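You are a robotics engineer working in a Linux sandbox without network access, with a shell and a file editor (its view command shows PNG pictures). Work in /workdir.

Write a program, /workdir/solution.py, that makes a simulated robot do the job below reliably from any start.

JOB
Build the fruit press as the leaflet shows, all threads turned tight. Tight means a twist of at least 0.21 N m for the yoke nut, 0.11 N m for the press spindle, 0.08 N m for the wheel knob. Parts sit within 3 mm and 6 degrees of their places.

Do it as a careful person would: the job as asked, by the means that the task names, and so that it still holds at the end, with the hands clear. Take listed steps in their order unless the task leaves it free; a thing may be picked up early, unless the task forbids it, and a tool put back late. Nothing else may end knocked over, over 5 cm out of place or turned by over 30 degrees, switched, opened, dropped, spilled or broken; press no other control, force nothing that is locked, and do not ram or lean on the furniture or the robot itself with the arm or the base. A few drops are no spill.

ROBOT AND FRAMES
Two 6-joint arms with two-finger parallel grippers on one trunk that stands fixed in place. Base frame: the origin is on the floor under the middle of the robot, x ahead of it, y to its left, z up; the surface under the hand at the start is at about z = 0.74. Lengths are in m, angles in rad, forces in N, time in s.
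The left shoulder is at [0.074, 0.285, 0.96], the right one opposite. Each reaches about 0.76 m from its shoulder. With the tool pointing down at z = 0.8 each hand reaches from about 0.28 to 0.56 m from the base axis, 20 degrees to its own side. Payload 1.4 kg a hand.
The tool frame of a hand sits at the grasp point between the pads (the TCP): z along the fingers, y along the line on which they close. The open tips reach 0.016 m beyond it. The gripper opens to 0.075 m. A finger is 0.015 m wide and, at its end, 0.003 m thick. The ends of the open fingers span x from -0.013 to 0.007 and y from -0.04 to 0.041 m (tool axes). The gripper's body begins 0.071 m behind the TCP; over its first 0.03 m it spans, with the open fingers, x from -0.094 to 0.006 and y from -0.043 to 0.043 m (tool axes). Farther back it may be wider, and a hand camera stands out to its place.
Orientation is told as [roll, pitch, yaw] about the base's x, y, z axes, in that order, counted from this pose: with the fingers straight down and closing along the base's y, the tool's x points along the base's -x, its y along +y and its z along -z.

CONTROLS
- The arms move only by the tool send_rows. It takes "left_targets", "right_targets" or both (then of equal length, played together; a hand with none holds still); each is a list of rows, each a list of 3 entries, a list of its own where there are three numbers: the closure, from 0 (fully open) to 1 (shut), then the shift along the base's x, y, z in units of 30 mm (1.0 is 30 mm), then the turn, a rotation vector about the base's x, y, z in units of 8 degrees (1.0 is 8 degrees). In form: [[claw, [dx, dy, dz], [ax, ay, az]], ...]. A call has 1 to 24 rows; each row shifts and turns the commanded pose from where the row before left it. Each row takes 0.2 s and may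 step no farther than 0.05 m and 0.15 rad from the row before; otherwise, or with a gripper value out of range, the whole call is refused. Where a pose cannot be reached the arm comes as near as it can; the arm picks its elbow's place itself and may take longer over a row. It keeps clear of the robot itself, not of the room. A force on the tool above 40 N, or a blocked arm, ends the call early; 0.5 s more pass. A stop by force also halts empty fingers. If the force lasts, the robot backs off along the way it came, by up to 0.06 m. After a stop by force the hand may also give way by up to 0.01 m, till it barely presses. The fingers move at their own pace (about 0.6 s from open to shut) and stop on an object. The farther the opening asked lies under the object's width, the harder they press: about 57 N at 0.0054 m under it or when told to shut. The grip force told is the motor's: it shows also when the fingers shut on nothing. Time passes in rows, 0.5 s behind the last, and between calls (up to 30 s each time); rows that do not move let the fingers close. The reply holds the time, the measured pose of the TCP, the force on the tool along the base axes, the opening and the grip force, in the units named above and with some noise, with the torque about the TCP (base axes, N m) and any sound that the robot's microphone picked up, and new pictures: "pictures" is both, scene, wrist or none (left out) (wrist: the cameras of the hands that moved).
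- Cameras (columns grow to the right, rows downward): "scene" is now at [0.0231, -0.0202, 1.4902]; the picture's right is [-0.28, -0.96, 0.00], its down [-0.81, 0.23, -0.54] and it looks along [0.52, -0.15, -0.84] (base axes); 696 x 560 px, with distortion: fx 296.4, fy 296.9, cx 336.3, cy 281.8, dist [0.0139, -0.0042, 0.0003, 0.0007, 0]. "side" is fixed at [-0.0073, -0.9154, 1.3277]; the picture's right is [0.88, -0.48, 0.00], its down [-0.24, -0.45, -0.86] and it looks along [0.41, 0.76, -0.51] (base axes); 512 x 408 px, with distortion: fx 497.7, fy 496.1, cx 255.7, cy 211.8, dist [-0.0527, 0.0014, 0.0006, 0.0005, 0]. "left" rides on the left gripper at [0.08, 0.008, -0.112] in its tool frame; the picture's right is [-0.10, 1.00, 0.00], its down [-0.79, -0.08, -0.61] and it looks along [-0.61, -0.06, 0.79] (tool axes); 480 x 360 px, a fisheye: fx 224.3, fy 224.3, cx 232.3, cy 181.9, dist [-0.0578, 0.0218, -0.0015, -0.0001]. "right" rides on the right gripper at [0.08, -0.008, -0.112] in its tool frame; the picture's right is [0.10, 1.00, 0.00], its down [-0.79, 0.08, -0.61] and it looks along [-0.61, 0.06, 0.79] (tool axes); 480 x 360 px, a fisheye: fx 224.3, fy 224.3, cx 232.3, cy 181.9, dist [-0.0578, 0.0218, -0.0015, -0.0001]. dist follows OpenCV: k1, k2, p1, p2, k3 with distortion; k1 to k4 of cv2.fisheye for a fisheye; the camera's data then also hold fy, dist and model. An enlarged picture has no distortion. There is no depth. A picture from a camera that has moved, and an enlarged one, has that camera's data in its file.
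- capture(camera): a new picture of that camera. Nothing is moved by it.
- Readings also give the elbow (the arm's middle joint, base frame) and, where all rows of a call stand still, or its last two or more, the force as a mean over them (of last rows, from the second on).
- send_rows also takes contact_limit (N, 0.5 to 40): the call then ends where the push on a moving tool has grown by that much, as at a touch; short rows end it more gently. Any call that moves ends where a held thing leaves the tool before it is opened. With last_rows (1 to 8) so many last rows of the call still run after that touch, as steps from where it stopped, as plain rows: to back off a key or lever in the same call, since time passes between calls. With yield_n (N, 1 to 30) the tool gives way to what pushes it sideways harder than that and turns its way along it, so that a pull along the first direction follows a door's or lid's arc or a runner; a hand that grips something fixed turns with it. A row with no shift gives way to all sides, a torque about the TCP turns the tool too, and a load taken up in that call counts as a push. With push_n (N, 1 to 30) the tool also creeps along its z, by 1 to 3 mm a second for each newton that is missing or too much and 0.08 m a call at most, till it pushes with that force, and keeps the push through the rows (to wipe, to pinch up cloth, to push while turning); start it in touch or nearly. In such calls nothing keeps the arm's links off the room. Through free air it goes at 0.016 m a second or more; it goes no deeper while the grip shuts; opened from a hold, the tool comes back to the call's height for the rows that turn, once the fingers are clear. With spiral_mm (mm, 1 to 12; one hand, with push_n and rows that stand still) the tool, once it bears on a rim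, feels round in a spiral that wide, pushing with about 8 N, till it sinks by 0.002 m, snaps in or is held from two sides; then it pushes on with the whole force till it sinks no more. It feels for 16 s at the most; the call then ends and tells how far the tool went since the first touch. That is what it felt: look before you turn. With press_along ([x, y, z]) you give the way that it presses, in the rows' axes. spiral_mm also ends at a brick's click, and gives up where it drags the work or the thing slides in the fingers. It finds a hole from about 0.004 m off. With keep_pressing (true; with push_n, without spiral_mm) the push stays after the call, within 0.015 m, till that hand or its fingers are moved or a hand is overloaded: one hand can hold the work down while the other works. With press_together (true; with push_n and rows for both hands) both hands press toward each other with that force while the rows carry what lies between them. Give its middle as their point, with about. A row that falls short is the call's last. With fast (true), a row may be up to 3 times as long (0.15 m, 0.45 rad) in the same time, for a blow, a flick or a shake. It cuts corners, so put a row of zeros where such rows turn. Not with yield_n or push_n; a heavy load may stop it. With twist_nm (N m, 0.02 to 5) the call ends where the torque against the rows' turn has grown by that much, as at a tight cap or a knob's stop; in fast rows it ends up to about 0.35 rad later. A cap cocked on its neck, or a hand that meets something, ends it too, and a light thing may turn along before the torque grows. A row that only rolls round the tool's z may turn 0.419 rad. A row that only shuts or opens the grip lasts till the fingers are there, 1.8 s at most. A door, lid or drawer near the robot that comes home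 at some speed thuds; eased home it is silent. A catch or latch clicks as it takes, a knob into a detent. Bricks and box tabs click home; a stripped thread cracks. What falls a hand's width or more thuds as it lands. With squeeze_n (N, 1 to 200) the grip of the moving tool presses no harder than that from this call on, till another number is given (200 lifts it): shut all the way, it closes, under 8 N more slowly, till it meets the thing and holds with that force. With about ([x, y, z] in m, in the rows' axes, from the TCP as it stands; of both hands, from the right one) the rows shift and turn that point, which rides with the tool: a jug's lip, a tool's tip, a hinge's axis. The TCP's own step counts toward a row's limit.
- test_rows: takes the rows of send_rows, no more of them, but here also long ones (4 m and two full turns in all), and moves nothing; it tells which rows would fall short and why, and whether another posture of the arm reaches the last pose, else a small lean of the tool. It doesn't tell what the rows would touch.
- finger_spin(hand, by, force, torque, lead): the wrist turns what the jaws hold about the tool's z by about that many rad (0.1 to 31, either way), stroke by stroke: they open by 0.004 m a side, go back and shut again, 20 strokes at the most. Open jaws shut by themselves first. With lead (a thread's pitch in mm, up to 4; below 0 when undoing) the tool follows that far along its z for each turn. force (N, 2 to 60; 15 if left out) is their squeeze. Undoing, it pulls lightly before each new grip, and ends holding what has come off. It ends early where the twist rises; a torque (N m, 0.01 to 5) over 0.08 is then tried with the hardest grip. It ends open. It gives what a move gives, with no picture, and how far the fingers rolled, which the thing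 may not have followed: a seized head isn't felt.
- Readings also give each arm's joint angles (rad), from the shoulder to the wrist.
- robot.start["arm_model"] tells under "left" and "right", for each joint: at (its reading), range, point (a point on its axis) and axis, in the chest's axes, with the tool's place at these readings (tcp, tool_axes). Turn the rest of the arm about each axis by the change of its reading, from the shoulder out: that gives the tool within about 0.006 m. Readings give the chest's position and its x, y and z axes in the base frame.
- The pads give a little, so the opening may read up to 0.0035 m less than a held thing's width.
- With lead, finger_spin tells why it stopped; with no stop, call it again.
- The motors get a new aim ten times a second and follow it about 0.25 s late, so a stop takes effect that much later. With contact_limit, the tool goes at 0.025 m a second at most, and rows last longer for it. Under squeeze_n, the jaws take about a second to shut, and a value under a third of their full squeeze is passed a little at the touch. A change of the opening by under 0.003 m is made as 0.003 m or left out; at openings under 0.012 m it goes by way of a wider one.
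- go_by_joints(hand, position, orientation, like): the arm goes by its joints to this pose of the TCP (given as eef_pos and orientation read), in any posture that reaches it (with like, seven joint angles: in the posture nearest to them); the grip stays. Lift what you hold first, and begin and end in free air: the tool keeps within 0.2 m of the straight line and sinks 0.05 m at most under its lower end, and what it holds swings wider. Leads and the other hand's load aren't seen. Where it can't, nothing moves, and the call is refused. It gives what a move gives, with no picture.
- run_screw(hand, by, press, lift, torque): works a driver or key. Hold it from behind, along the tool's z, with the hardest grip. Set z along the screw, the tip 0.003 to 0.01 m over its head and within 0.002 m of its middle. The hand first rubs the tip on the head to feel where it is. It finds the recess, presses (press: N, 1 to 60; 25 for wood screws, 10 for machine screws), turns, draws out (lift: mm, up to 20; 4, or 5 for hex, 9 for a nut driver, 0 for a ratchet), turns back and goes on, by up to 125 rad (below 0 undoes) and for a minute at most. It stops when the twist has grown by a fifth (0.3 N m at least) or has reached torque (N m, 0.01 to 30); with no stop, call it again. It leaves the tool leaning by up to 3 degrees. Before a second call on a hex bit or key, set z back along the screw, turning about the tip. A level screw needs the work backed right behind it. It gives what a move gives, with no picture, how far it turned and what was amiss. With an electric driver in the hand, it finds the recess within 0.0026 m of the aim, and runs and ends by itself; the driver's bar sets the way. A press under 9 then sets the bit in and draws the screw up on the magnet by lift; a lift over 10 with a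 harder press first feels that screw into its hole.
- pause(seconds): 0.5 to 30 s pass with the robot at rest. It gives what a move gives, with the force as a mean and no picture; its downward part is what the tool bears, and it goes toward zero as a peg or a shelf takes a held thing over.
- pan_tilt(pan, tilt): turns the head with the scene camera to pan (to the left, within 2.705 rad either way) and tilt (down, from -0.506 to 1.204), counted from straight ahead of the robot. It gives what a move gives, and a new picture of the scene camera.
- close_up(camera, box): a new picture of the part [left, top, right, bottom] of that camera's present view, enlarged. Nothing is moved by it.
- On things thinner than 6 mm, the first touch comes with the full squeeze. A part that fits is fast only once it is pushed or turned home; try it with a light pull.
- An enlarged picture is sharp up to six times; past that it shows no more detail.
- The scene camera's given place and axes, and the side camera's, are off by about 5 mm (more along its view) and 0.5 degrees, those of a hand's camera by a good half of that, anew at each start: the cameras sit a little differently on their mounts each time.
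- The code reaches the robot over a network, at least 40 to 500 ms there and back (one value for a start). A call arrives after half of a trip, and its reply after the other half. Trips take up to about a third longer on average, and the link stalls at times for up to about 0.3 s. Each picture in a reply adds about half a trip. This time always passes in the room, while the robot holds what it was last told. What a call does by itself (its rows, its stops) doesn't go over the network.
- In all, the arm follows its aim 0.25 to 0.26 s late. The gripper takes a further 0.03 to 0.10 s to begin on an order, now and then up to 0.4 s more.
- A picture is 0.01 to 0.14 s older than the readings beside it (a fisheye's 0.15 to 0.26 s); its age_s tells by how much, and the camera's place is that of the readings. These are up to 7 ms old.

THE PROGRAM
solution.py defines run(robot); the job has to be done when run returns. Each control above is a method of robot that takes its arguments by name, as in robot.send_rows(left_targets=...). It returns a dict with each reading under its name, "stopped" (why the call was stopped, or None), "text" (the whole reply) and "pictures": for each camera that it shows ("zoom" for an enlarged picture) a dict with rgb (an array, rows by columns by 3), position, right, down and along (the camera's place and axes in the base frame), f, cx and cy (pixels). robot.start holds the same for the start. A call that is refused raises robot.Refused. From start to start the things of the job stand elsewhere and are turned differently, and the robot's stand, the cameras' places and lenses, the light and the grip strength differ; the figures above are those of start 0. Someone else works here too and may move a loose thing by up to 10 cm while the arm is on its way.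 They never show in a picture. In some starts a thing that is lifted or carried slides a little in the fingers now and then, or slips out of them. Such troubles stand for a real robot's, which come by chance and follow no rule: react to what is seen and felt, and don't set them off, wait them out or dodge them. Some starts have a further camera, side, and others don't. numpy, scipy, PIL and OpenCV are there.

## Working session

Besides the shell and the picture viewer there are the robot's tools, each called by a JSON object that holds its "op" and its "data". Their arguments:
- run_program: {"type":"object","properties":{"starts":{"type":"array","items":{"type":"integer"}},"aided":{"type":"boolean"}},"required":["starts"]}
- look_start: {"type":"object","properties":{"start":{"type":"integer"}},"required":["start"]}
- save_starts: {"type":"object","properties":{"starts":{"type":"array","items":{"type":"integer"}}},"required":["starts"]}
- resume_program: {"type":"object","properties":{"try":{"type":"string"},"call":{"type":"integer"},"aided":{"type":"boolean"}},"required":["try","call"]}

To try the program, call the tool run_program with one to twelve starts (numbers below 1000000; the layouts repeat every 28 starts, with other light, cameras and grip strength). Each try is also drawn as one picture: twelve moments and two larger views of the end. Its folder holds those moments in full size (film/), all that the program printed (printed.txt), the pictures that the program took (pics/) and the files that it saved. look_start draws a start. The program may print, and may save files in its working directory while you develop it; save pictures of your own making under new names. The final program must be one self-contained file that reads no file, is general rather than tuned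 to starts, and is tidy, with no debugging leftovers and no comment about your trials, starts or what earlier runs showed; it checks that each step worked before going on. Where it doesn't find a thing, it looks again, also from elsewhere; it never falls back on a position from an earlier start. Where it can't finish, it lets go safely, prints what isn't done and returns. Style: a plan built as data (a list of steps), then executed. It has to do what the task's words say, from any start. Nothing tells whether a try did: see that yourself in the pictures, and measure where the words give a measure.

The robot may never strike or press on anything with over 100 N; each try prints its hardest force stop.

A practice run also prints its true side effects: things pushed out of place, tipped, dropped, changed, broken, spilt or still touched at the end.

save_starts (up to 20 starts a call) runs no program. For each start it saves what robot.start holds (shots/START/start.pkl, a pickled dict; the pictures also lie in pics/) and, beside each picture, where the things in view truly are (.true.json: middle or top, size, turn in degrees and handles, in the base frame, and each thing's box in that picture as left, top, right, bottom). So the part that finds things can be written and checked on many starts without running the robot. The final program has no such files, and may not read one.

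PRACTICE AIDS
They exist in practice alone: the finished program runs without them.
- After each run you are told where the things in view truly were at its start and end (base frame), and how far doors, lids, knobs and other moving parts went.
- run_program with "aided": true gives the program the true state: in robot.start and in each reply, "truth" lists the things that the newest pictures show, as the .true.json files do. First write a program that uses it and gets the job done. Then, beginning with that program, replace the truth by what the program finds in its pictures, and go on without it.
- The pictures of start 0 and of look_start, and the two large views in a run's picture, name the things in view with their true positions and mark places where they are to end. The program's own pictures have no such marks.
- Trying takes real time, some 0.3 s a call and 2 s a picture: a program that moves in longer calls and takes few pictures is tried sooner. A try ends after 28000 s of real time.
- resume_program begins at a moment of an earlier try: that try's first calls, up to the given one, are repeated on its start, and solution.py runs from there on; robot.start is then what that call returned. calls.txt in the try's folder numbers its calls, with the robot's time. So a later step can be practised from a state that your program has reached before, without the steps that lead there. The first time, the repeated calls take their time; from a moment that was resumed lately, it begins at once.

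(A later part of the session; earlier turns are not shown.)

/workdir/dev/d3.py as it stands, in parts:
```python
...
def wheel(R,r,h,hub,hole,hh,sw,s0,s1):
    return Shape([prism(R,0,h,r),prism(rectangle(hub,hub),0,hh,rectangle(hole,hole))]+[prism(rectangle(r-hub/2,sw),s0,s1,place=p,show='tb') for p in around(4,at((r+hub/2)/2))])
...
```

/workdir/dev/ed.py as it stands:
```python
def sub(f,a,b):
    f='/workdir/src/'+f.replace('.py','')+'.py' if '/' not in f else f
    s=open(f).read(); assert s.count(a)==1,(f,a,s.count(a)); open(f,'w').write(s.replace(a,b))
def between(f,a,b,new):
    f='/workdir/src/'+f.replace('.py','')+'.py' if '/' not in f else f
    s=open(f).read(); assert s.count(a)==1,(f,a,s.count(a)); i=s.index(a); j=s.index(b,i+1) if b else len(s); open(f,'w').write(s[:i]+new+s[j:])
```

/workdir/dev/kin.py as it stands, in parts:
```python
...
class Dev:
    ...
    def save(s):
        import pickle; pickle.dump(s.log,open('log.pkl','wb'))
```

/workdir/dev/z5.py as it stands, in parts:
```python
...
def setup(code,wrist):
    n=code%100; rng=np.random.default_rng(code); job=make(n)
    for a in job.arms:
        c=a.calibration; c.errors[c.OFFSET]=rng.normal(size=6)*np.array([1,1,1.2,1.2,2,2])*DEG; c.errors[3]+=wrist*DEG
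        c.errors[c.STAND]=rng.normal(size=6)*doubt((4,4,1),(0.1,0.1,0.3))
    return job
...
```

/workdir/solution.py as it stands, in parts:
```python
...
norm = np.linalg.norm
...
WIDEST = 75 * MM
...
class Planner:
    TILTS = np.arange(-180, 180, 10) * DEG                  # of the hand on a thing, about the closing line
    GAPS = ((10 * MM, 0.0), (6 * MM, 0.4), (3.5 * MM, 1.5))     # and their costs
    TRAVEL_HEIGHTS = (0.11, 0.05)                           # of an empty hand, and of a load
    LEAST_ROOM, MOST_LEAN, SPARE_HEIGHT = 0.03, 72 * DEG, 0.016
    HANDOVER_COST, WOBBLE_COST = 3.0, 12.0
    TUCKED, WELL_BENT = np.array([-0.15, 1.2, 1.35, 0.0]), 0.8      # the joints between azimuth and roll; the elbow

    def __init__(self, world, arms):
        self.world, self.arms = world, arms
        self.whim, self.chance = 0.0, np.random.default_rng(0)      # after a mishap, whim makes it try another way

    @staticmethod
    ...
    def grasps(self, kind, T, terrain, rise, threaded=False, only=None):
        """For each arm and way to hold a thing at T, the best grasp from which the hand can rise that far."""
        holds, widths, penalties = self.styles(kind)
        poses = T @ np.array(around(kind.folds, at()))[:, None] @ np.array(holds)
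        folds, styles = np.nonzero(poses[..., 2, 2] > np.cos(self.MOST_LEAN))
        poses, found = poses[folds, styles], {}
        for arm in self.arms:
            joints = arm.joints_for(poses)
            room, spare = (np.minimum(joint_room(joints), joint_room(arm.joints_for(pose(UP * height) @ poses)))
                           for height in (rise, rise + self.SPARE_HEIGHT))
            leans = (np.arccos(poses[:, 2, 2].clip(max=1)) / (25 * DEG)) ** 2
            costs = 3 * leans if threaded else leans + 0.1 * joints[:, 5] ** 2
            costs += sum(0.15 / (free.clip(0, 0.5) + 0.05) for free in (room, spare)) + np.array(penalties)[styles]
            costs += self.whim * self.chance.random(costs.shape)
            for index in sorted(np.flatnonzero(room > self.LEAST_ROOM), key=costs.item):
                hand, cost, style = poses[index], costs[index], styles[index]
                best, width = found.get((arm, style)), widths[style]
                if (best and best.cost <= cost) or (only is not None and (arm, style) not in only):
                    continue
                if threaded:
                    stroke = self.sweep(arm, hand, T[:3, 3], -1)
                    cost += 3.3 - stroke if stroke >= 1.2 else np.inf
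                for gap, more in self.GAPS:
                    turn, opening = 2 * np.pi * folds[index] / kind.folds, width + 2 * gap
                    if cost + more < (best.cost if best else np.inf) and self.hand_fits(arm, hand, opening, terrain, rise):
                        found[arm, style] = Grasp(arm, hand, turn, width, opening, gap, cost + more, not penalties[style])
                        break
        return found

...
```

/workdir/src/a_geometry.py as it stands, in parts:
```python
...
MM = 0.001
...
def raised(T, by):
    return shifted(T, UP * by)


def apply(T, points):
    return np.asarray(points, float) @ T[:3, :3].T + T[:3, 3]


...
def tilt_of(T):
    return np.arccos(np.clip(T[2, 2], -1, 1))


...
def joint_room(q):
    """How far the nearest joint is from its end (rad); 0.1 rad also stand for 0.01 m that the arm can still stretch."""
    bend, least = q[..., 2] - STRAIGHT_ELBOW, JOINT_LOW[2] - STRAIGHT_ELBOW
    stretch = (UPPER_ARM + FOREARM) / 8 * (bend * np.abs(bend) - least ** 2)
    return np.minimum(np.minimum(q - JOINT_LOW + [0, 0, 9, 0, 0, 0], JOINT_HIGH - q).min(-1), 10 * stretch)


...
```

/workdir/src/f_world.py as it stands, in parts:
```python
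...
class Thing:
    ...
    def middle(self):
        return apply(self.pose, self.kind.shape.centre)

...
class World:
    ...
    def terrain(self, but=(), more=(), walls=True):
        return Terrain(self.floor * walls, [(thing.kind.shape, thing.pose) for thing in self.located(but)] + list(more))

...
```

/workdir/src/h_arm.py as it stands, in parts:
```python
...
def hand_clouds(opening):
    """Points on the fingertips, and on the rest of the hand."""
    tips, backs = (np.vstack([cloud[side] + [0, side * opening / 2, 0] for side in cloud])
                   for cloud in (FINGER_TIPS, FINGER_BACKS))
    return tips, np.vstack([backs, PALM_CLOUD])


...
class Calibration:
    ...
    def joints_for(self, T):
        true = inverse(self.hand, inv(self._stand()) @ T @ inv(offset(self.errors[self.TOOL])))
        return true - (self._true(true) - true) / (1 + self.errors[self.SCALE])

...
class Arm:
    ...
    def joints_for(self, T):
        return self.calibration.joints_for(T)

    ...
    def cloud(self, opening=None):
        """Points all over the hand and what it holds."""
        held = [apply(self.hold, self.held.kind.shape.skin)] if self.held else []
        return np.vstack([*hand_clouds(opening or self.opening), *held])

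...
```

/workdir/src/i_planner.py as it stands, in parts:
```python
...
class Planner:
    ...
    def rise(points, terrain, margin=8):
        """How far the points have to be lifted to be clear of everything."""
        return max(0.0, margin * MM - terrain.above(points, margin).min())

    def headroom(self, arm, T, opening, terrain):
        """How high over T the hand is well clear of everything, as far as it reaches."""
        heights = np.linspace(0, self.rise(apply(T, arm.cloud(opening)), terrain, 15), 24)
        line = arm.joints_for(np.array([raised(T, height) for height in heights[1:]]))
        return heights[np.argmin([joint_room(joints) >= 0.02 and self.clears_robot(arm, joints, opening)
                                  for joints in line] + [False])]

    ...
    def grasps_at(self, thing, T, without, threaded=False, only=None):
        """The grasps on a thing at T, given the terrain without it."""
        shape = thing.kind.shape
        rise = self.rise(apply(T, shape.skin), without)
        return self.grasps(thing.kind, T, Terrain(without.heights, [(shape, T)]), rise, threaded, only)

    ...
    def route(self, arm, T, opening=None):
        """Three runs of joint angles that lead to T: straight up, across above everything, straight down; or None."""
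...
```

```bash
cd /workdir/dev && export OMP_NUM_THREADS=1 OPENBLAS_NUM_THREADS=1 && cat > z8.py <<'EOF'
from z5 import *
for wrist in (4,0):
    job=setup(412,wrist); w=job.world; P=job.planner; arm=job.arms[0]
    print('wheel',w.wheel.middle.round(3),np.degrees(arm.calibration.errors[:6]).round(1))
    wo=w.terrain([w.wheel]); takes=P.grasps_at(w.wheel,w.wheel.pose,wo); terr=w.terrain()
    for k,g in sorted(takes.items(),key=lambda kv:kv[1].cost)[:6]:
        a=g.arm; high=P.headroom(a,g.pose,g.opening,terr)
        wide,narrow=(P.rise(apply(g.pose,hand_clouds(g.opening)[0]),terr,m) for m in (15,6)); low=min(wide-5*MM,max(high,narrow))
        T=raised(g.pose,max(low,high))
        try: r=P.route(a,T,g.opening) is not None
        except Failed as e: r=str(e)
        print(a.hand,round(np.degrees(tilt_of(g.pose))),round(g.cost,1),'high',round(high,3),round(low,3),'need',[round(P.rise(apply(T,a.cloud(g.opening)),terr,m),3) for m in (15,8,3)],a.joints_for(T).round(2),round(float(joint_room(a.joints_for(T))),2),r)
h=w.terrain().heights; cv2.imwrite('/tmp/terr12.png',cv2.flip(cv2.resize(np.clip(h*0.4,0,255).astype('uint8'),None,fx=.5,fy=.5),-1))
EOF
python3 z8.py 2>&1 | cut -c1-200; ls ../runs | grep "start12$\|start40$\|start124$"
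```

```text
wheel [0.2   0.55  0.746] [-0.9  0.   0.3  1.8 -0.6 -0.9]
left 20 1.4 high 0.294 0.02 need [np.float64(0.226), np.float64(0.215), 0.0] [ 1.06 -0.11  1.61  1.51  0.34  1.32] 0.03 False
left 20 1.4 high 0.024 0.019 need [0.0, 0.0, 0.0] [ 0.71  0.31  2.5   0.32  0.36 -1.45] 0.55 True
left 30 2.2 high 0.026 0.021 need [0.0, 0.0, 0.0] [0.93 0.19 2.51 0.34 0.53 1.45] 0.55 True
left 40 3.4 high 0.285 0.021 need [np.float64(0.219), 0.0, 0.0] [0.81 0.18 1.41 1.5  0.71 1.59] 0.03 True
left 40 3.4 high 0.026 0.021 need [0.0, 0.0, 0.0] [0.8  0.24 2.5  0.36 0.71 1.59] 0.47 True
left 50 5.1 high 0.027 0.022 need [0.0, 0.0, 0.0] [0.72 0.55 2.1  0.56 0.88 1.72] 0.34 True
wheel [0.2   0.55  0.746] [-0.9  0.   0.3 -2.2 -0.6 -0.9]
left 0 0.5 high 0.023 0.018 need [0.0, 0.0, 0.0] [ 0.92  0.46  2.11  0.61  0.01 -0.1 ] 0.93 True
left 20 1.4 high 0.271 0.02 need [np.float64(0.249), np.float64(0.237), 0.0] [ 1.06 -0.13  1.73  1.49  0.34  1.32] 0.05 True
left 20 1.4 high 0.024 0.019 need [0.0, 0.0, 0.0] [ 0.71  0.31  2.5   0.39  0.36 -1.45] 0.55 True
left 30 2.2 high 0.026 0.021 need [0.0, 0.0, 0.0] [0.93 0.19 2.51 0.41 0.53 1.45] 0.55 True
left 40 3.4 high 0.263 0.021 need [np.float64(0.241), 0.0, 0.0] [0.81 0.17 1.52 1.48 0.71 1.59] 0.05 True
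left 40 3.4 high 0.026 0.021 need [0.0, 0.0, 0.0] [0.8  0.24 2.5  0.43 0.71 1.59] 0.47 True
011_start12
030_start12
031_start12
033_start12
036_start40
043_start124
```

```bash
cd /workdir/dev && export OMP_NUM_THREADS=1 OPENBLAS_NUM_THREADS=1 && cat > e_.py <<'EOF'
from ed import *
sub('i_planner', '''                if threaded:
                    stroke =''', '''                if self.whim and self.rise(apply(hand, hand_clouds(WIDEST)[1]), terrain, 15) > self.TOO_TALL:
                    cost += 5
                if threaded:
                    stroke =''')
sub('i_planner', '''    LEAST_ROOM, MOST_LEAN, SPARE_HEIGHT =''', '''    TOO_TALL = 0.3                                          # to get the hand over it
    LEAST_ROOM, MOST_LEAN, SPARE_HEIGHT =''')
EOF
python3 e_.py && (python3 z4.py 11 4 412 > /tmp/za.txt 2>&1 &  python3 z4.py 11 -6 214 > /tmp/zb.txt 2>&1; wait); cat /tmp/za.txt /tmp/zb.txt | cut -c1-420; cd .. && cat src/*.py > solution.py && awk 'length>128' solution.py | wc -l; python3 - <<'EOF'
import importlib.util,sys
s=importlib.util.spec_from_file_location('sol','/workdir/solution.py'); m=importlib.util.module_from_spec(s); s.loader.exec_module(m); print('ok', m.run)
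EOF
diff dev/final_v3.py solution.py; python3 -m pyflakes solution.py 2>&1 | head
```

```text
Trying again: the left arm finds no clear way.
412 cap:l0> cap:l0> nut:l0> pull170l sieve:l0 r10@6 r10@6 r10@-66 r10G6@78 r0@-174 r10G6@-102 r20@42 r20@-30 r30@114 r20@150 r30@-138 hoop:l0 block:l50 cap:l0 yoke:r20m> yoke:r10 nut:r20s3.2 nut:l0s3.2 spind:r60s2.2 wheel:l20 ! wheel:l40 knob:l30> knob:l0s3.2 [128cpu]
Trying again: the right arm finds no clear way.
Trying again: the right arm finds no clear way.
214 pull50r pull50r sieve:r20 r0@17 r0@161 r10@-55 r0G6@-127 r0@-163 r10@-19 r10G6@53 r10@-91 r20@125 r30@89 hoop:r30 block:r10 cap:r0 ! cap:r0 ! cap:r0 yoke:r0m> yoke:r10 nut:r0s3.2 nut:r10s2.2 spind:r10s2.4 wheel:l0> wheel:l0> wheel:r10 knob:r10s2.2 [94cpu]
0
ok <function run at 0x7f063e6111c0>
1408c1408
< def clears_robot(hand, joints, opening):
---
> def clears_robot(hand, joints, opening, leeway=0.0):
1414c1414
<             and all(solid.depth(points).max() < -margin * MM for solid, margin in zip(ROBOT.shape.solids, (5, 18, 18))))
---
>             and all(solid.depth(points).max() < leeway - margin * MM for solid, margin in zip(ROBOT.shape.solids, (5, 18, 18))))
1701a1702,1705
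> class NoGrasp(Failed):
>     """No hand gets at a thing or at its place."""
> 
> 
1771a1776
>     TOO_TALL = 0.3                                          # to get the hand over it
1778a1784,1787
>         self.daring = 0.0           # from 0 to 1: how far it goes to the arm's limits, where it has found no grasp
> 
>     def clears_robot(self, arm, joints, opening):
>         return clears_robot(arm.hand, joints, opening, self.daring * 10 * MM)
1791c1800
<                 and all(clears_robot(arm.hand, arm.joints_for(raised(T, height)), opening) for height in {0.0, rise}))
---
>                 and all(self.clears_robot(arm, arm.joints_for(raised(T, height)), opening) for height in {0.0, rise}))
1802c1811
<         return heights[np.argmin([joint_room(joints) >= 0.02 and clears_robot(arm.hand, joints, opening)
---
>         return heights[np.argmin([joint_room(joints) >= 0.02 and self.clears_robot(arm, joints, opening)
1839c1848
<             for index in sorted(np.flatnonzero(room > self.LEAST_ROOM), key=costs.item):
---
>             for index in sorted(np.flatnonzero(room > self.LEAST_ROOM * (1 - 1.5 * self.daring)), key=costs.item):
1843a1853,1854
>                 if self.whim and self.rise(apply(hand, hand_clouds(WIDEST)[1]), terrain, 15) > self.TOO_TALL:
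>                     cost += 5
1863c1874
<             raise Failed(f'no hand gets at the {thing.name}')
---
>             raise NoGrasp(f'no hand gets at the {thing.name}')
1899a1911,1914
>     def gives(self, thing, place, without):
>         grasps = self.grasps_at(thing, place.entry, without, bool(place.thread))
>         return {key: grasp for key, grasp in grasps.items() if grasp.firm}
> 
1901,1902c1916,1917
<         """The straight move to one of the places that is best, counting how hard it makes it for the rivals."""
<         def moves(takes):
---
>         """The straight move to one of the places that is best, counting how hard the others will be for the rivals."""
>         def moves(takes, gives):
1904a1920,1922
>         def hemmed_in(place):
>             return Terrain(terrain.heights, [(rivals[0].kind.shape, other.pose) for other in gives if other is not place])
> 
1908c1926,1927
<         mine, terrain = moves(takes), self.world.terrain()
---
>         mine, terrain = moves(takes, gives), self.world.terrain()
>         later = {place: self.gives(rivals[0], place, hemmed_in(place)) for place in gives if rivals}
1910c1929
<                             for move in moves(self.grasps(rival.kind, rival.pose, terrain, 0.025))], (-1, len(mine)))
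---
>                             for move in moves(self.grasps(rival.kind, rival.pose, terrain, 0.025), later)], (-1, len(mine)))
1919,1920c1938
<         gives = {place: {key: grasp for key, grasp in self.grasps_at(thing, place.entry, without, bool(place.thread)).items()
<                          if grasp.firm} for place in places}
---
>         gives = {place: self.gives(thing, place, without) for place in places}
1923c1941
<             raise Failed(f'no hand gets at the place of the {thing.name}')
---
>             raise NoGrasp(f'no hand gets at the place of the {thing.name}')
1927c1945
<         take, give = cheapest(takes.values()), cheapest(ends)
---
>         take, give = cheapest(takes.values()), cheapest(gives[best.place].values() if best else ends)
1992c2010
<             raise Failed(f'no hand gets the {thing.name} to its place')
---
>             raise NoGrasp(f'no hand gets the {thing.name} to its place')
2060c2078
<                     and self.arm_clear(arm, joints, terrain) and clears_robot(arm.hand, joints, WIDEST)):
---
>                     and self.arm_clear(arm, joints, terrain) and self.clears_robot(arm, joints, WIDEST)):
2079c2097
<             free = np.cumprod([clears_robot(arm.hand, joints, opening) for joints in line]) & (joint_room(line) > 0.08)
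---
>             free = np.cumprod([self.clears_robot(arm, joints, opening) for joints in line]) & (joint_room(line) > 0.08)
2092c2110
<                            and (margin < 5 or clears_robot(arm.hand, joints, opening)) for joints in fine):
---
>                            and (margin < 5 or self.clears_robot(arm, joints, opening)) for joints in fine):
2628c2646
<         mishaps, mishap, thing = dict.fromkeys(order, 0), None, order[0]
---
>         mishaps, dead_ends, mishap, thing = dict.fromkeys(order, 0), dict.fromkeys(order, 0), None, order[0]
2637c2655
<                 self.planner.whim = min(0.7 * mishaps[thing], 2.5)
---
>                 self.planner.whim, self.planner.daring = min(0.7 * mishaps[thing], 2.5), min(dead_ends[thing] / 2, 1)
2642a2661
>                 dead_ends[thing] += isinstance(trouble, NoGrasp)
python3.13: No module named pyflakes
```

{"op": "run_program", "data": {"starts": [153,127,131,134]}}

```text
start 153: the program ran to its end; ended at 1678 s after 868 calls; force stops 0; side effects: none; picture: runs/048_start153/film.png
truly, at the start (base frame, m): press base middle [0.57, -0.081, 0.826], turned -109.0 degrees; sieve base middle [0.518, 0.142, 0.749], turned 167.0 degrees; beech stave middle [0.362, -0.262, 0.786], turned -19.0 degrees; beech stave middle [0.344, -0.314, 0.786], turned -19.0 degrees; beech stave middle [0.327, -0.367, 0.786], turned -19.0 degrees; beech stave middle [0.309, -0.419, 0.786], turned -19.0 degrees; beech stave middle [0.292, -0.471, 0.786], turned -19.0 degrees; beech stave middle [0.415, -0.28, 0.786], turned -19.0 degrees; beech stave middle [0.397, -0.332, 0.786], turned -19.0 degrees; beech stave middle [0.38, -0.384, 0.786], turned -19.0 degrees; beech stave middle [0.362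, -0.437, 0.786], turned -19.0 degrees; beech stave middle [0.345, -0.489, 0.786], turned -19.0 degrees; top hoop middle [0.721, 0.105, 0.747], turned -112.0 degrees; press block middle [0.658, -0.298, 0.782], turned 24.0 degrees; thrust cap middle [0.405, -0.169, 0.748], turned -102.0 degrees; press yoke middle [0.479, -0.345, 0.752], turned -99.0 degrees
truly, at the end (base frame, m): press base middle [0.41, -0.104, 0.826], turned -113.0 degrees; sieve base middle [0.421, -0.11, 0.771], turned 103.0 degrees; beech stave middle [0.463, -0.084, 0.803], turned 31.0 degrees; beech stave middle [0.371, -0.105, 0.803], turned -5.0 degrees; beech stave middle [0.432, -0.158, 0.803], turned -77.0 degrees; beech stave middle [0.383, -0.077, 0.803], turned 139.0 degrees; beech stave middle [0.401, -0.156, 0.803], turned 67.0 degrees; beech stave middle [0.458, -0.142, 0.803], turned -41.0 degrees; beech stave middle [0.377, -0.135, 0.803], turned 31.0 degrees; beech stave middle [0.44, -0.063, 0.803], turned -113.0 degrees; beech stave middle [0.47, -0.114, 0.803], turned 175.0 degrees; beech stave middle [0.41, -0.061, 0.803], turned 103.0 degrees; top hoop middle [0.42, -0.109, 0.836], turned -150.0 degrees; press block middle [0.419, -0.111, 0.807], turned 73.0 degrees; thrust cap middle [0.419, -0.11, 0.844], turned -115.0 degrees; press yoke middle [0.422, -0.108, 0.894], turned -113.0 degrees
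Done: stand the base where the hands reach over it.
Done: lay the sieve in the dish.
Done: stand the ten staves in the pockets.
Done: set the hoop over the staves.
Done: lower the block into the basket.
Done: set the cap on the block.
Done: lay the yoke on the posts.
Done: screw the two nuts tight.
Done: screw the spindle down tight.
Done: set the wheel on the spindle.
Done: screw the knob tight.
The press is built.

start 127: the program ran to its end; ended at 1611 s after 779 calls; force stops 0; side effects: none; picture: runs/048_start127/film.png
truly, at the start (base frame, m): press base middle [0.47, -0.081, 0.826], turned -109.0 degrees; sieve base middle [0.421, 0.15, 0.749], turned 99.0 degrees; beech stave middle [0.275, -0.225, 0.786], turned -19.0 degrees; beech stave middle [0.257, -0.277, 0.786], turned -19.0 degrees; beech stave middle [0.239, -0.329, 0.786], turned -19.0 degrees; beech stave middle [0.221, -0.381, 0.786], turned -19.0 degrees; beech stave middle [0.203, -0.433, 0.786], turned -19.0 degrees; beech stave middle [0.328, -0.243, 0.786], turned -19.0 degrees; beech stave middle [0.31, -0.295, 0.786], turned -19.0 degrees; beech stave middle [0.292, -0.347, 0.786], turned -19.0 degrees; beech stave middle [0.274, -0.399, 0.786], turned -19.0 degrees; beech stave middle [0.256, -0.451, 0.786], turned -19.0 degrees; top hoop middle [0.597, 0.102, 0.747], turned -120.0 degrees; press block middle [0.539, -0.285, 0.782], turned 14.0 degrees; thrust cap middle [0.305, -0.134, 0.748], turned 171.0 degrees; press yoke middle [0.384, -0.343, 0.752], turned -96.0 degrees
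truly, at the end (base frame, m): press base middle [0.373, -0.085, 0.826], turned -110.0 degrees; sieve base middle [0.385, -0.089, 0.771], turned -37.0 degrees; beech stave middle [0.401, -0.042, 0.803], turned -109.0 degrees; beech stave middle [0.335, -0.089, 0.803], turned -1.0 degrees; beech stave middle [0.425, -0.061, 0.803], turned -145.0 degrees; beech stave middle [0.344, -0.118, 0.803], turned -145.0 degrees; beech stave middle [0.398, -0.137, 0.803], turned 107.0 degrees; beech stave middle [0.434, -0.091, 0.803], turned -1.0 degrees; beech stave middle [0.368, -0.136, 0.803], turned -109.0 degrees; beech stave middle [0.424, -0.12, 0.803], turned -38.0 degrees; beech stave middle [0.345, -0.059, 0.803], turned 143.0 degrees; beech stave middle [0.37, -0.041, 0.803], turned 107.0 degrees; top hoop middle [0.386, -0.089, 0.836], turned -109.0 degrees; press block middle [0.386, -0.091, 0.807], turned 38.0 degrees; thrust cap middle [0.386, -0.091, 0.844], turned 122.0 degrees; press yoke middle [0.384, -0.09, 0.894], turned -110.0 degrees
Trying again: the press base does not follow.
Trying again: the press base does not follow.
Done: stand the base where the hands reach over it.
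Done: lay the sieve in the dish.
Done: stand the ten staves in the pockets.
Trying again: the left arm stopped in row 1 (left hand): the held thing left the tool; the commanded pose is now the measured one.
Done: set the hoop over the staves.
Done: lower the block into the basket.
Done: set the cap on the block.
Done: lay the yoke on the posts.
Done: screw the two nuts tight.
Done: screw the spindle down tight.
Done: set the wheel on the spindle.
Done: screw the knob tight.
The press is built.

start 131: the program ran to its end; ended at 1579 s after 747 calls; force stops 0; side effects: none; picture: runs/048_start131/film.png
truly, at the start (base frame, m): press base middle [0.483, -0.181, 0.826], turned -101.0 degrees; sieve base middle [0.452, 0.065, 0.749], turned -135.0 degrees; beech stave middle [0.274, -0.325, 0.786], turned -19.0 degrees; beech stave middle [0.256, -0.377, 0.786], turned -19.0 degrees; beech stave middle [0.239, -0.429, 0.786], turned -19.0 degrees; beech stave middle [0.221, -0.481, 0.786], turned -19.0 degrees; beech stave middle [0.203, -0.533, 0.786], turned -19.0 degrees; beech stave middle [0.327, -0.343, 0.786], turned -19.0 degrees; beech stave middle [0.309, -0.395, 0.786], turned -19.0 degrees; beech stave middle [0.291, -0.447, 0.786], turned -19.0 degrees; beech stave middle [0.274, -0.499, 0.786], turned -19.0 degrees; beech stave middle [0.256, -0.551, 0.786], turned -19.0 degrees; top hoop middle [0.685, 0.034, 0.747], turned -171.0 degrees; press block middle [0.467, -0.405, 0.782], turned 9.0 degrees; thrust cap middle [0.308, -0.25, 0.748], turned -42.0 degrees; press yoke middle [0.353, -0.443, 0.752], turned -96.0 degrees
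truly, at the end (base frame, m): press base middle [0.424, -0.184, 0.826], turned -101.0 degrees; sieve base middle [0.437, -0.187, 0.771], turned 42.0 degrees; beech stave middle [0.427, -0.236, 0.803], turned -102.0 degrees; beech stave middle [0.387, -0.193, 0.803], turned -174.0 degrees; beech stave middle [0.457, -0.233, 0.803], turned 114.0 degrees; beech stave middle [0.4, -0.221, 0.803], turned -138.0 degrees; beech stave middle [0.393, -0.163, 0.803], turned 150.0 degrees; beech stave middle [0.486, -0.182, 0.803], turned -174.0 degrees; beech stave middle [0.447, -0.138, 0.803], turned -102.0 degrees; beech stave middle [0.48, -0.212, 0.803], turned 151.0 degrees; beech stave middle [0.474, -0.153, 0.803], turned 42.0 degrees; beech stave middle [0.417, -0.142, 0.803], turned 114.0 degrees; top hoop middle [0.437, -0.187, 0.836], turned -174.0 degrees; press block middle [0.435, -0.187, 0.807], turned 46.0 degrees; thrust cap middle [0.434, -0.187, 0.844], turned -66.0 degrees; press yoke middle [0.436, -0.187, 0.894], turned 79.0 degrees
Done: stand the base where the hands reach over it.
Trying again: the sieve is not where it was.
Done: lay the sieve in the dish.
Done: stand the ten staves in the pockets.
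Done: set the hoop over the staves.
Done: lower the block into the basket.
Done: set the cap on the block.
Done: lay the yoke on the posts.
Done: screw the two nuts tight.
Done: screw the spindle down tight.
Done: set the wheel on the spindle.
Done: screw the knob tight.
The press is built.

start 134: the program ran to its end; ended at 1524 s after 679 calls; force stops 0; side effects: none; picture: runs/048_start134/film.png
truly, at the start (base frame, m): press base middle [0.47, -0.081, 0.826], turned -109.0 degrees; sieve base middle [0.454, 0.146, 0.749], turned -100.0 degrees; beech stave middle [0.272, -0.237, 0.786], turned -11.0 degrees; beech stave middle [0.262, -0.291, 0.786], turned -11.0 degrees; beech stave middle [0.251, -0.345, 0.786], turned -11.0 degrees; beech stave middle [0.241, -0.399, 0.786], turned -11.0 degrees; beech stave middle [0.231, -0.453, 0.786], turned -11.0 degrees; beech stave middle [0.327, -0.247, 0.786], turned -11.0 degrees; beech stave middle [0.317, -0.301, 0.786], turned -11.0 degrees; beech stave middle [0.306, -0.355, 0.786], turned -11.0 degrees; beech stave middle [0.296, -0.409, 0.786], turned -11.0 degrees; beech stave middle [0.286, -0.463, 0.786], turned -11.0 degrees; top hoop middle [0.674, 0.191, 0.747], turned -65.0 degrees; press block middle [0.497, -0.308, 0.782], turned 179.0 degrees; thrust cap middle [0.301, -0.146, 0.748], turned 85.0 degrees; press yoke middle [0.386, -0.356, 0.752], turned -102.0 degrees
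truly, at the end (base frame, m): press base middle [0.373, -0.083, 0.826], turned -106.0 degrees; sieve base middle [0.385, -0.087, 0.771], turned -147.0 degrees; beech stave middle [0.403, -0.041, 0.803], turned -111.0 degrees; beech stave middle [0.336, -0.085, 0.803], turned -3.0 degrees; beech stave middle [0.427, -0.061, 0.803], turned 33.0 degrees; beech stave middle [0.343, -0.115, 0.803], turned -147.0 degrees; beech stave middle [0.346, -0.055, 0.803], turned 141.0 degrees; beech stave middle [0.435, -0.09, 0.803], turned -3.0 degrees; beech stave middle [0.398, -0.136, 0.803], turned -75.0 degrees; beech stave middle [0.367, -0.134, 0.803], turned -111.0 degrees; beech stave middle [0.424, -0.119, 0.803], turned 141.0 degrees; beech stave middle [0.372, -0.039, 0.803], turned 105.0 degrees; top hoop middle [0.385, -0.087, 0.836], turned -75.0 degrees; press block middle [0.386, -0.087, 0.807], turned -145.0 degrees; thrust cap middle [0.385, -0.086, 0.844], turned 91.0 degrees; press yoke middle [0.384, -0.087, 0.894], turned -106.0 degrees
Done: stand the base where the hands reach over it.
Done: lay the sieve in the dish.
Done: stand the ten staves in the pockets.
Done: set the hoop over the staves.
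Done: lower the block into the basket.
Done: set the cap on the block.
Done: lay the yoke on the posts.
Done: screw the two nuts tight.
Done: screw the spindle down tight.
Done: set the wheel on the spindle.
Done: screw the knob tight.
Not done: lay the sieve in the dish; stand the ten staves in the pockets
```

View /workdir/runs/048_start134/film.png

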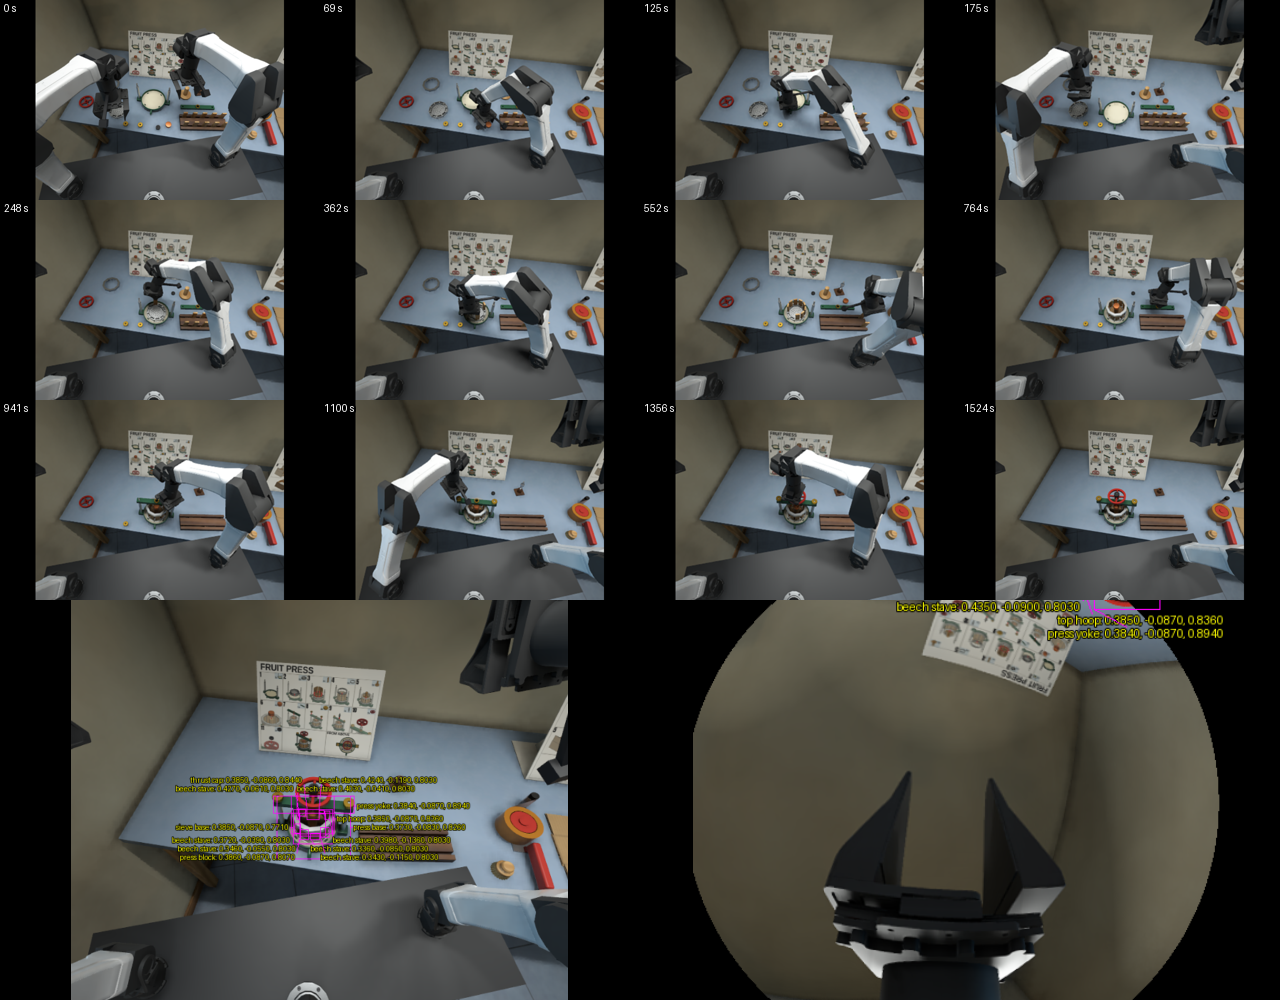

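```bash
cd /workdir && cmp solution.py runs/048_start134/solution.py && echo same; ls runs/048_start134; python3 - <<'EOF'
import numpy as np
D={
153:((0.41,-0.104,-113),(0.421,-0.11,103),[(0.463,-0.084,31),(0.371,-0.105,-5),(0.432,-0.158,-77),(0.383,-0.077,139),(0.401,-0.156,67),(0.458,-0.142,-41),(0.377,-0.135,31),(0.44,-0.063,-113),(0.47,-0.114,175),(0.41,-0.061,103)],(0.42,-0.109,-150),(0.419,-0.111),(0.419,-0.11),(0.422,-0.108,-113)),
127:((0.373,-0.085,-110),(0.385,-0.089,-37),[(0.401,-0.042,-109),(0.335,-0.089,-1),(0.425,-0.061,-145),(0.344,-0.118,-145),(0.398,-0.137,107),(0.434,-0.091,-1),(0.368,-0.136,-109),(0.424,-0.12,-38),(0.345,-0.059,143),(0.37,-0.041,107)],(0.386,-0.089,-109),(0.386,-0.091),(0.386,-0.091),(0.384,-0.09,-110)),
131:((0.424,-0.184,-101),(0.437,-0.187,42),[(0.427,-0.236,-102),(0.387,-0.193,-174),(0.457,-0.233,114),(0.4,-0.221,-138),(0.393,-0.163,150),(0.486,-0.182,-174),(0.447,-0.138,-102),(0.48,-0.212,151),(0.474,-0.153,42),(0.417,-0.142,114)],(0.437,-0.187,-174),(0.435,-0.187),(0.434,-0.187),(0.436,-0.187,79)),
134:((0.373,-0.083,-106),(0.385,-0.087,-147),[(0.403,-0.041,-111),(0.336,-0.085,-3),(0.427,-0.061,33),(0.343,-0.115,-147),(0.346,-0.055,141),(0.435,-0.09,-3),(0.398,-0.136,-75),(0.367,-0.134,-111),(0.424,-0.119,141),(0.372,-0.039,105)],(0.385,-0.087,-75),(0.386,-0.087),(0.385,-0.086),(0.384,-0.087,-106))}
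w=lambda a,p:(a+p/2)%p-p/2
for n,(b,s,st,h,bl,c,y) in D.items():
    a=np.radians(b[2]); C=np.array(b[:2])+0.0125*np.array([-np.sin(a),np.cos(a)]); S=np.array(s[:2])
    P=np.array([S+0.05*np.array([np.cos(t),np.sin(t)]) for t in np.radians(s[2]+36*np.arange(10))])
    d=[np.linalg.norm(P-np.array(x[:2]),axis=1) for x in st]
    mm=lambda p,q:round(1e3*np.linalg.norm(np.array(p[:2])-q),1)
    print(n,'sieve off',mm(s,C),'turn',w(s[2]-b[2],36),'| staves max off',round(1e3*max(x.min() for x in d),1),'distinct',len({x.argmin() for x in d}),'turn',max(abs(w(x[2]-s[2],36)) for x in st),'| hoop',mm(h,S),w(h[2]-s[2],36),'block',mm(bl,S),'cap',mm(c,np.array(bl)),'yoke',mm(y,C),w(y[2]-b[2],180))
EOF
grep -n "^SIEVE = " -B3 -A6 solution.py; sed -n 395,413p solution.py
```

```text
same
calls.txt
film
film.png
pics
printed.txt
solution.py
153 sieve off 1.2 turn 0.0 | staves max off 1.4 distinct 10 turn 0.0 | hoop 1.4 -1.0 block 2.2 cap 1.0 yoke 1.0 0.0
127 sieve off 0.4 turn 1.0 | staves max off 1.6 distinct 10 turn 1.0 | hoop 1.0 0.0 block 2.2 cap 0.0 yoke 1.0 0.0
131 sieve off 1.0 turn -1.0 | staves max off 1.2 distinct 10 turn 1.0 | hoop 0.0 0.0 block 2.0 cap 1.0 yoke 0.7 0.0
134 sieve off 0.6 turn -5.0 | staves max off 1.2 distinct 10 turn 0.0 | hoop 0.0 0.0 block 1.0 cap 1.4 yoke 1.2 0.0
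482-BASE = Kind('base', base_shape(), ('cream', 'green', 'steel'), 2, 2,
483-            tuple(pinch(*77.5 * heading(angle * DEG)[:2], 31, angle, 4.7) for angle in range(30, 151, 10)),
484-            tuple(around(4, at())[1:]))
485:SIEVE = Kind('sieve', sieve_shape(), ('steel',), 10, 10, (pinch(STAVE_RING, 0, 11, 0, 14.8), pinch(STAVE_RING, 0, 14, 0, 14.8)))
486-STAVE = Kind('stave', Shape([prism(rectangle(7.8, 23.6), 0, STAVE_LENGTH)], (0.48, 0.3)), ('wood',), 2, 2,
487-             (pinch(0, 0, 70, 0, 8),), rests=(ry(np.pi / 2), rx(np.pi / 2)),
488-             makeshifts=(*(pinch(x, 0, 68, 90, 23.6) for x in (0, 4, 6.5)), *(pinch(0, y, 68, 0, 8) for y in (8, 14))),
489-             topples=True, leans=tuple(turn(lean * DEG) for turn in (ry, rx) for lean in (72, 50, 25)))
490-HOOP = Kind('hoop', Shape([prism(polygon(10, 58.4), HOOP_SKIRT, 14.9, polygon(10, 45.6), show='tTB'),
491-                           prism(polygon(10, 58.4), 0, HOOP_SKIRT, polygon(10, 55), show='bs')]),


def around(count, place, phase=0.0):
    """Copies of a place, evenly turned about z."""
    return [at(R=rz(phase + 2 * np.pi * k / count)) @ place for k in range(count)]


def base_shape():
    """Which of its two like sides bears the spout is left open."""
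    solids = [prism(79.8, 18.5, 33, 75.1, show='tT'), prism(75.1, 3, DISH_FLOOR, show='t')]
    solids += [prism(rectangle(4.4, 11), DISH_FLOOR, 25.6, place=place, show='tb')
               for place in around(4, at(64.4), np.pi / 4)]
    for side in around(2, at()):
        solids += [prism(5, 0, 22, place=side @ at(0, -80, 17, rx(np.pi / 2)), show=''),
                   prism(rectangle(31.4, 28.5), 0, 20.8, place=side @ at(93.7), show='tb'),
                   prism(7.4, 20.8, POST_SHOULDER, place=side @ at(POST_X)),
                   prism(3.8, POST_SHOULDER, STUD_TOP, place=side @ at(POST_X), show='ts')]
    return Shape(solids)
```

```bash
cd /workdir && python3 - <<'EOF'
from PIL import Image, ImageDraw
import glob
R=['048_start153','048_start127','048_start131','048_start134','047_start156','047_start121','047_start115']
M=Image.new('RGB',(4*400,2*400))
for k,r in enumerate(R):
    f=sorted(glob.glob(f'runs/{r}/pics/*zoom.png'))[-1]
    i=Image.open(f).convert('RGB').resize((400,400)); ImageDraw.Draw(i).text((5,5),r,fill='yellow'); M.paste(i,((k%4)*400,(k//4)*400))
M.save('/tmp/ends.png')
EOF
for r in 044_start128 044_start130; do echo $r; grep -v "^Done" runs/$r/printed.txt | cut -c1-140; done; grep -n -i "#.*\(start [0-9]\|trial\|run [0-9]\|debug\)" solution.py; grep -c "print(" solution.py
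```

```text
044_start128
Trying again: the thrust cap is not where it was.
Trying again: the fingers have lost the second nut.
Trying again: the fingers have lost the second nut.
Trying again: the fingers have lost the second nut.
The press is built.
044_start130
The press is built.
4
```

View /tmp/ends.png

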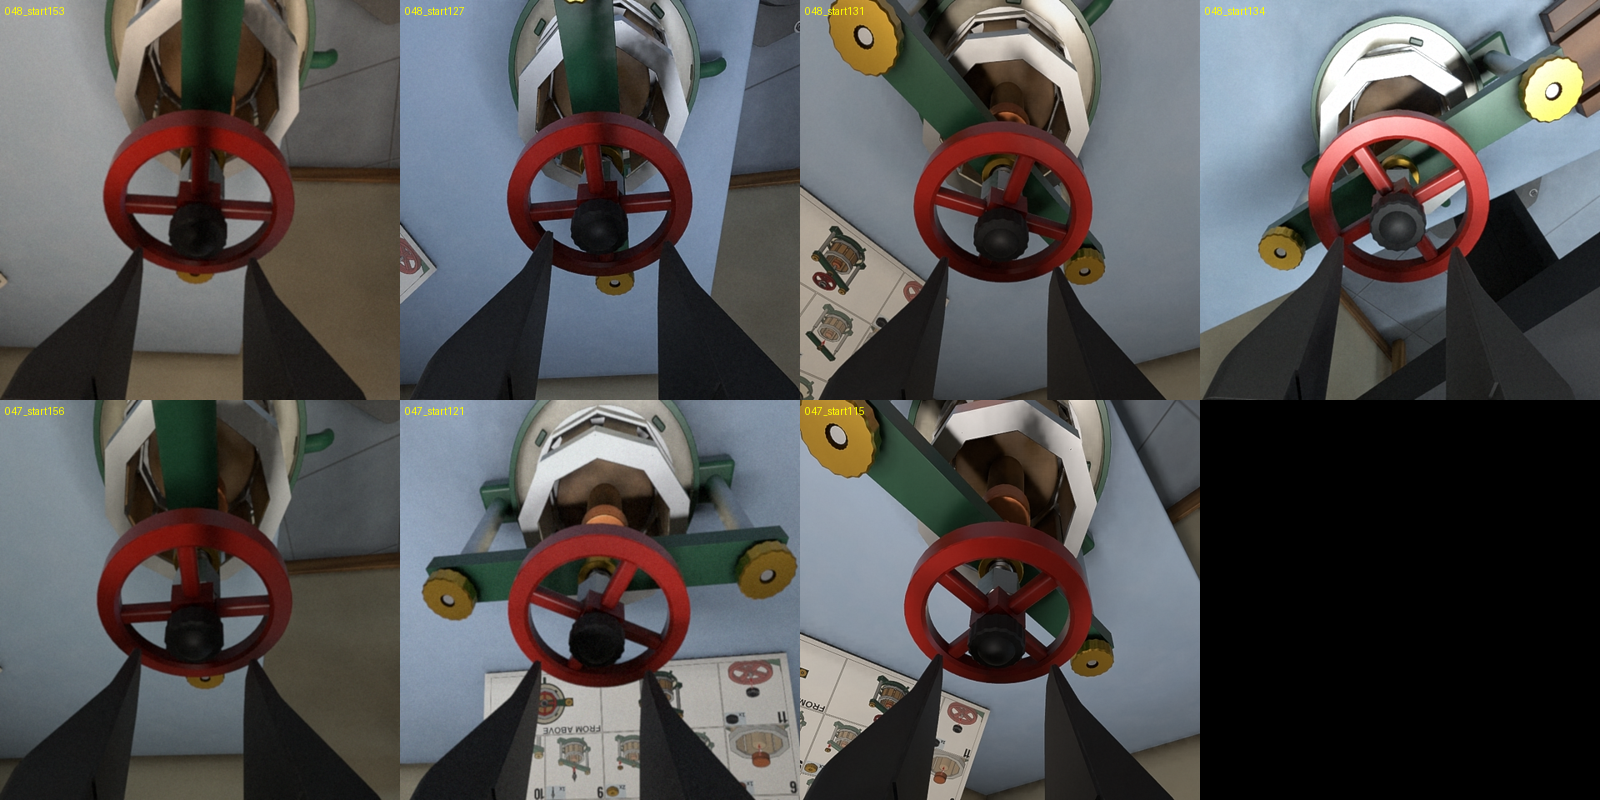

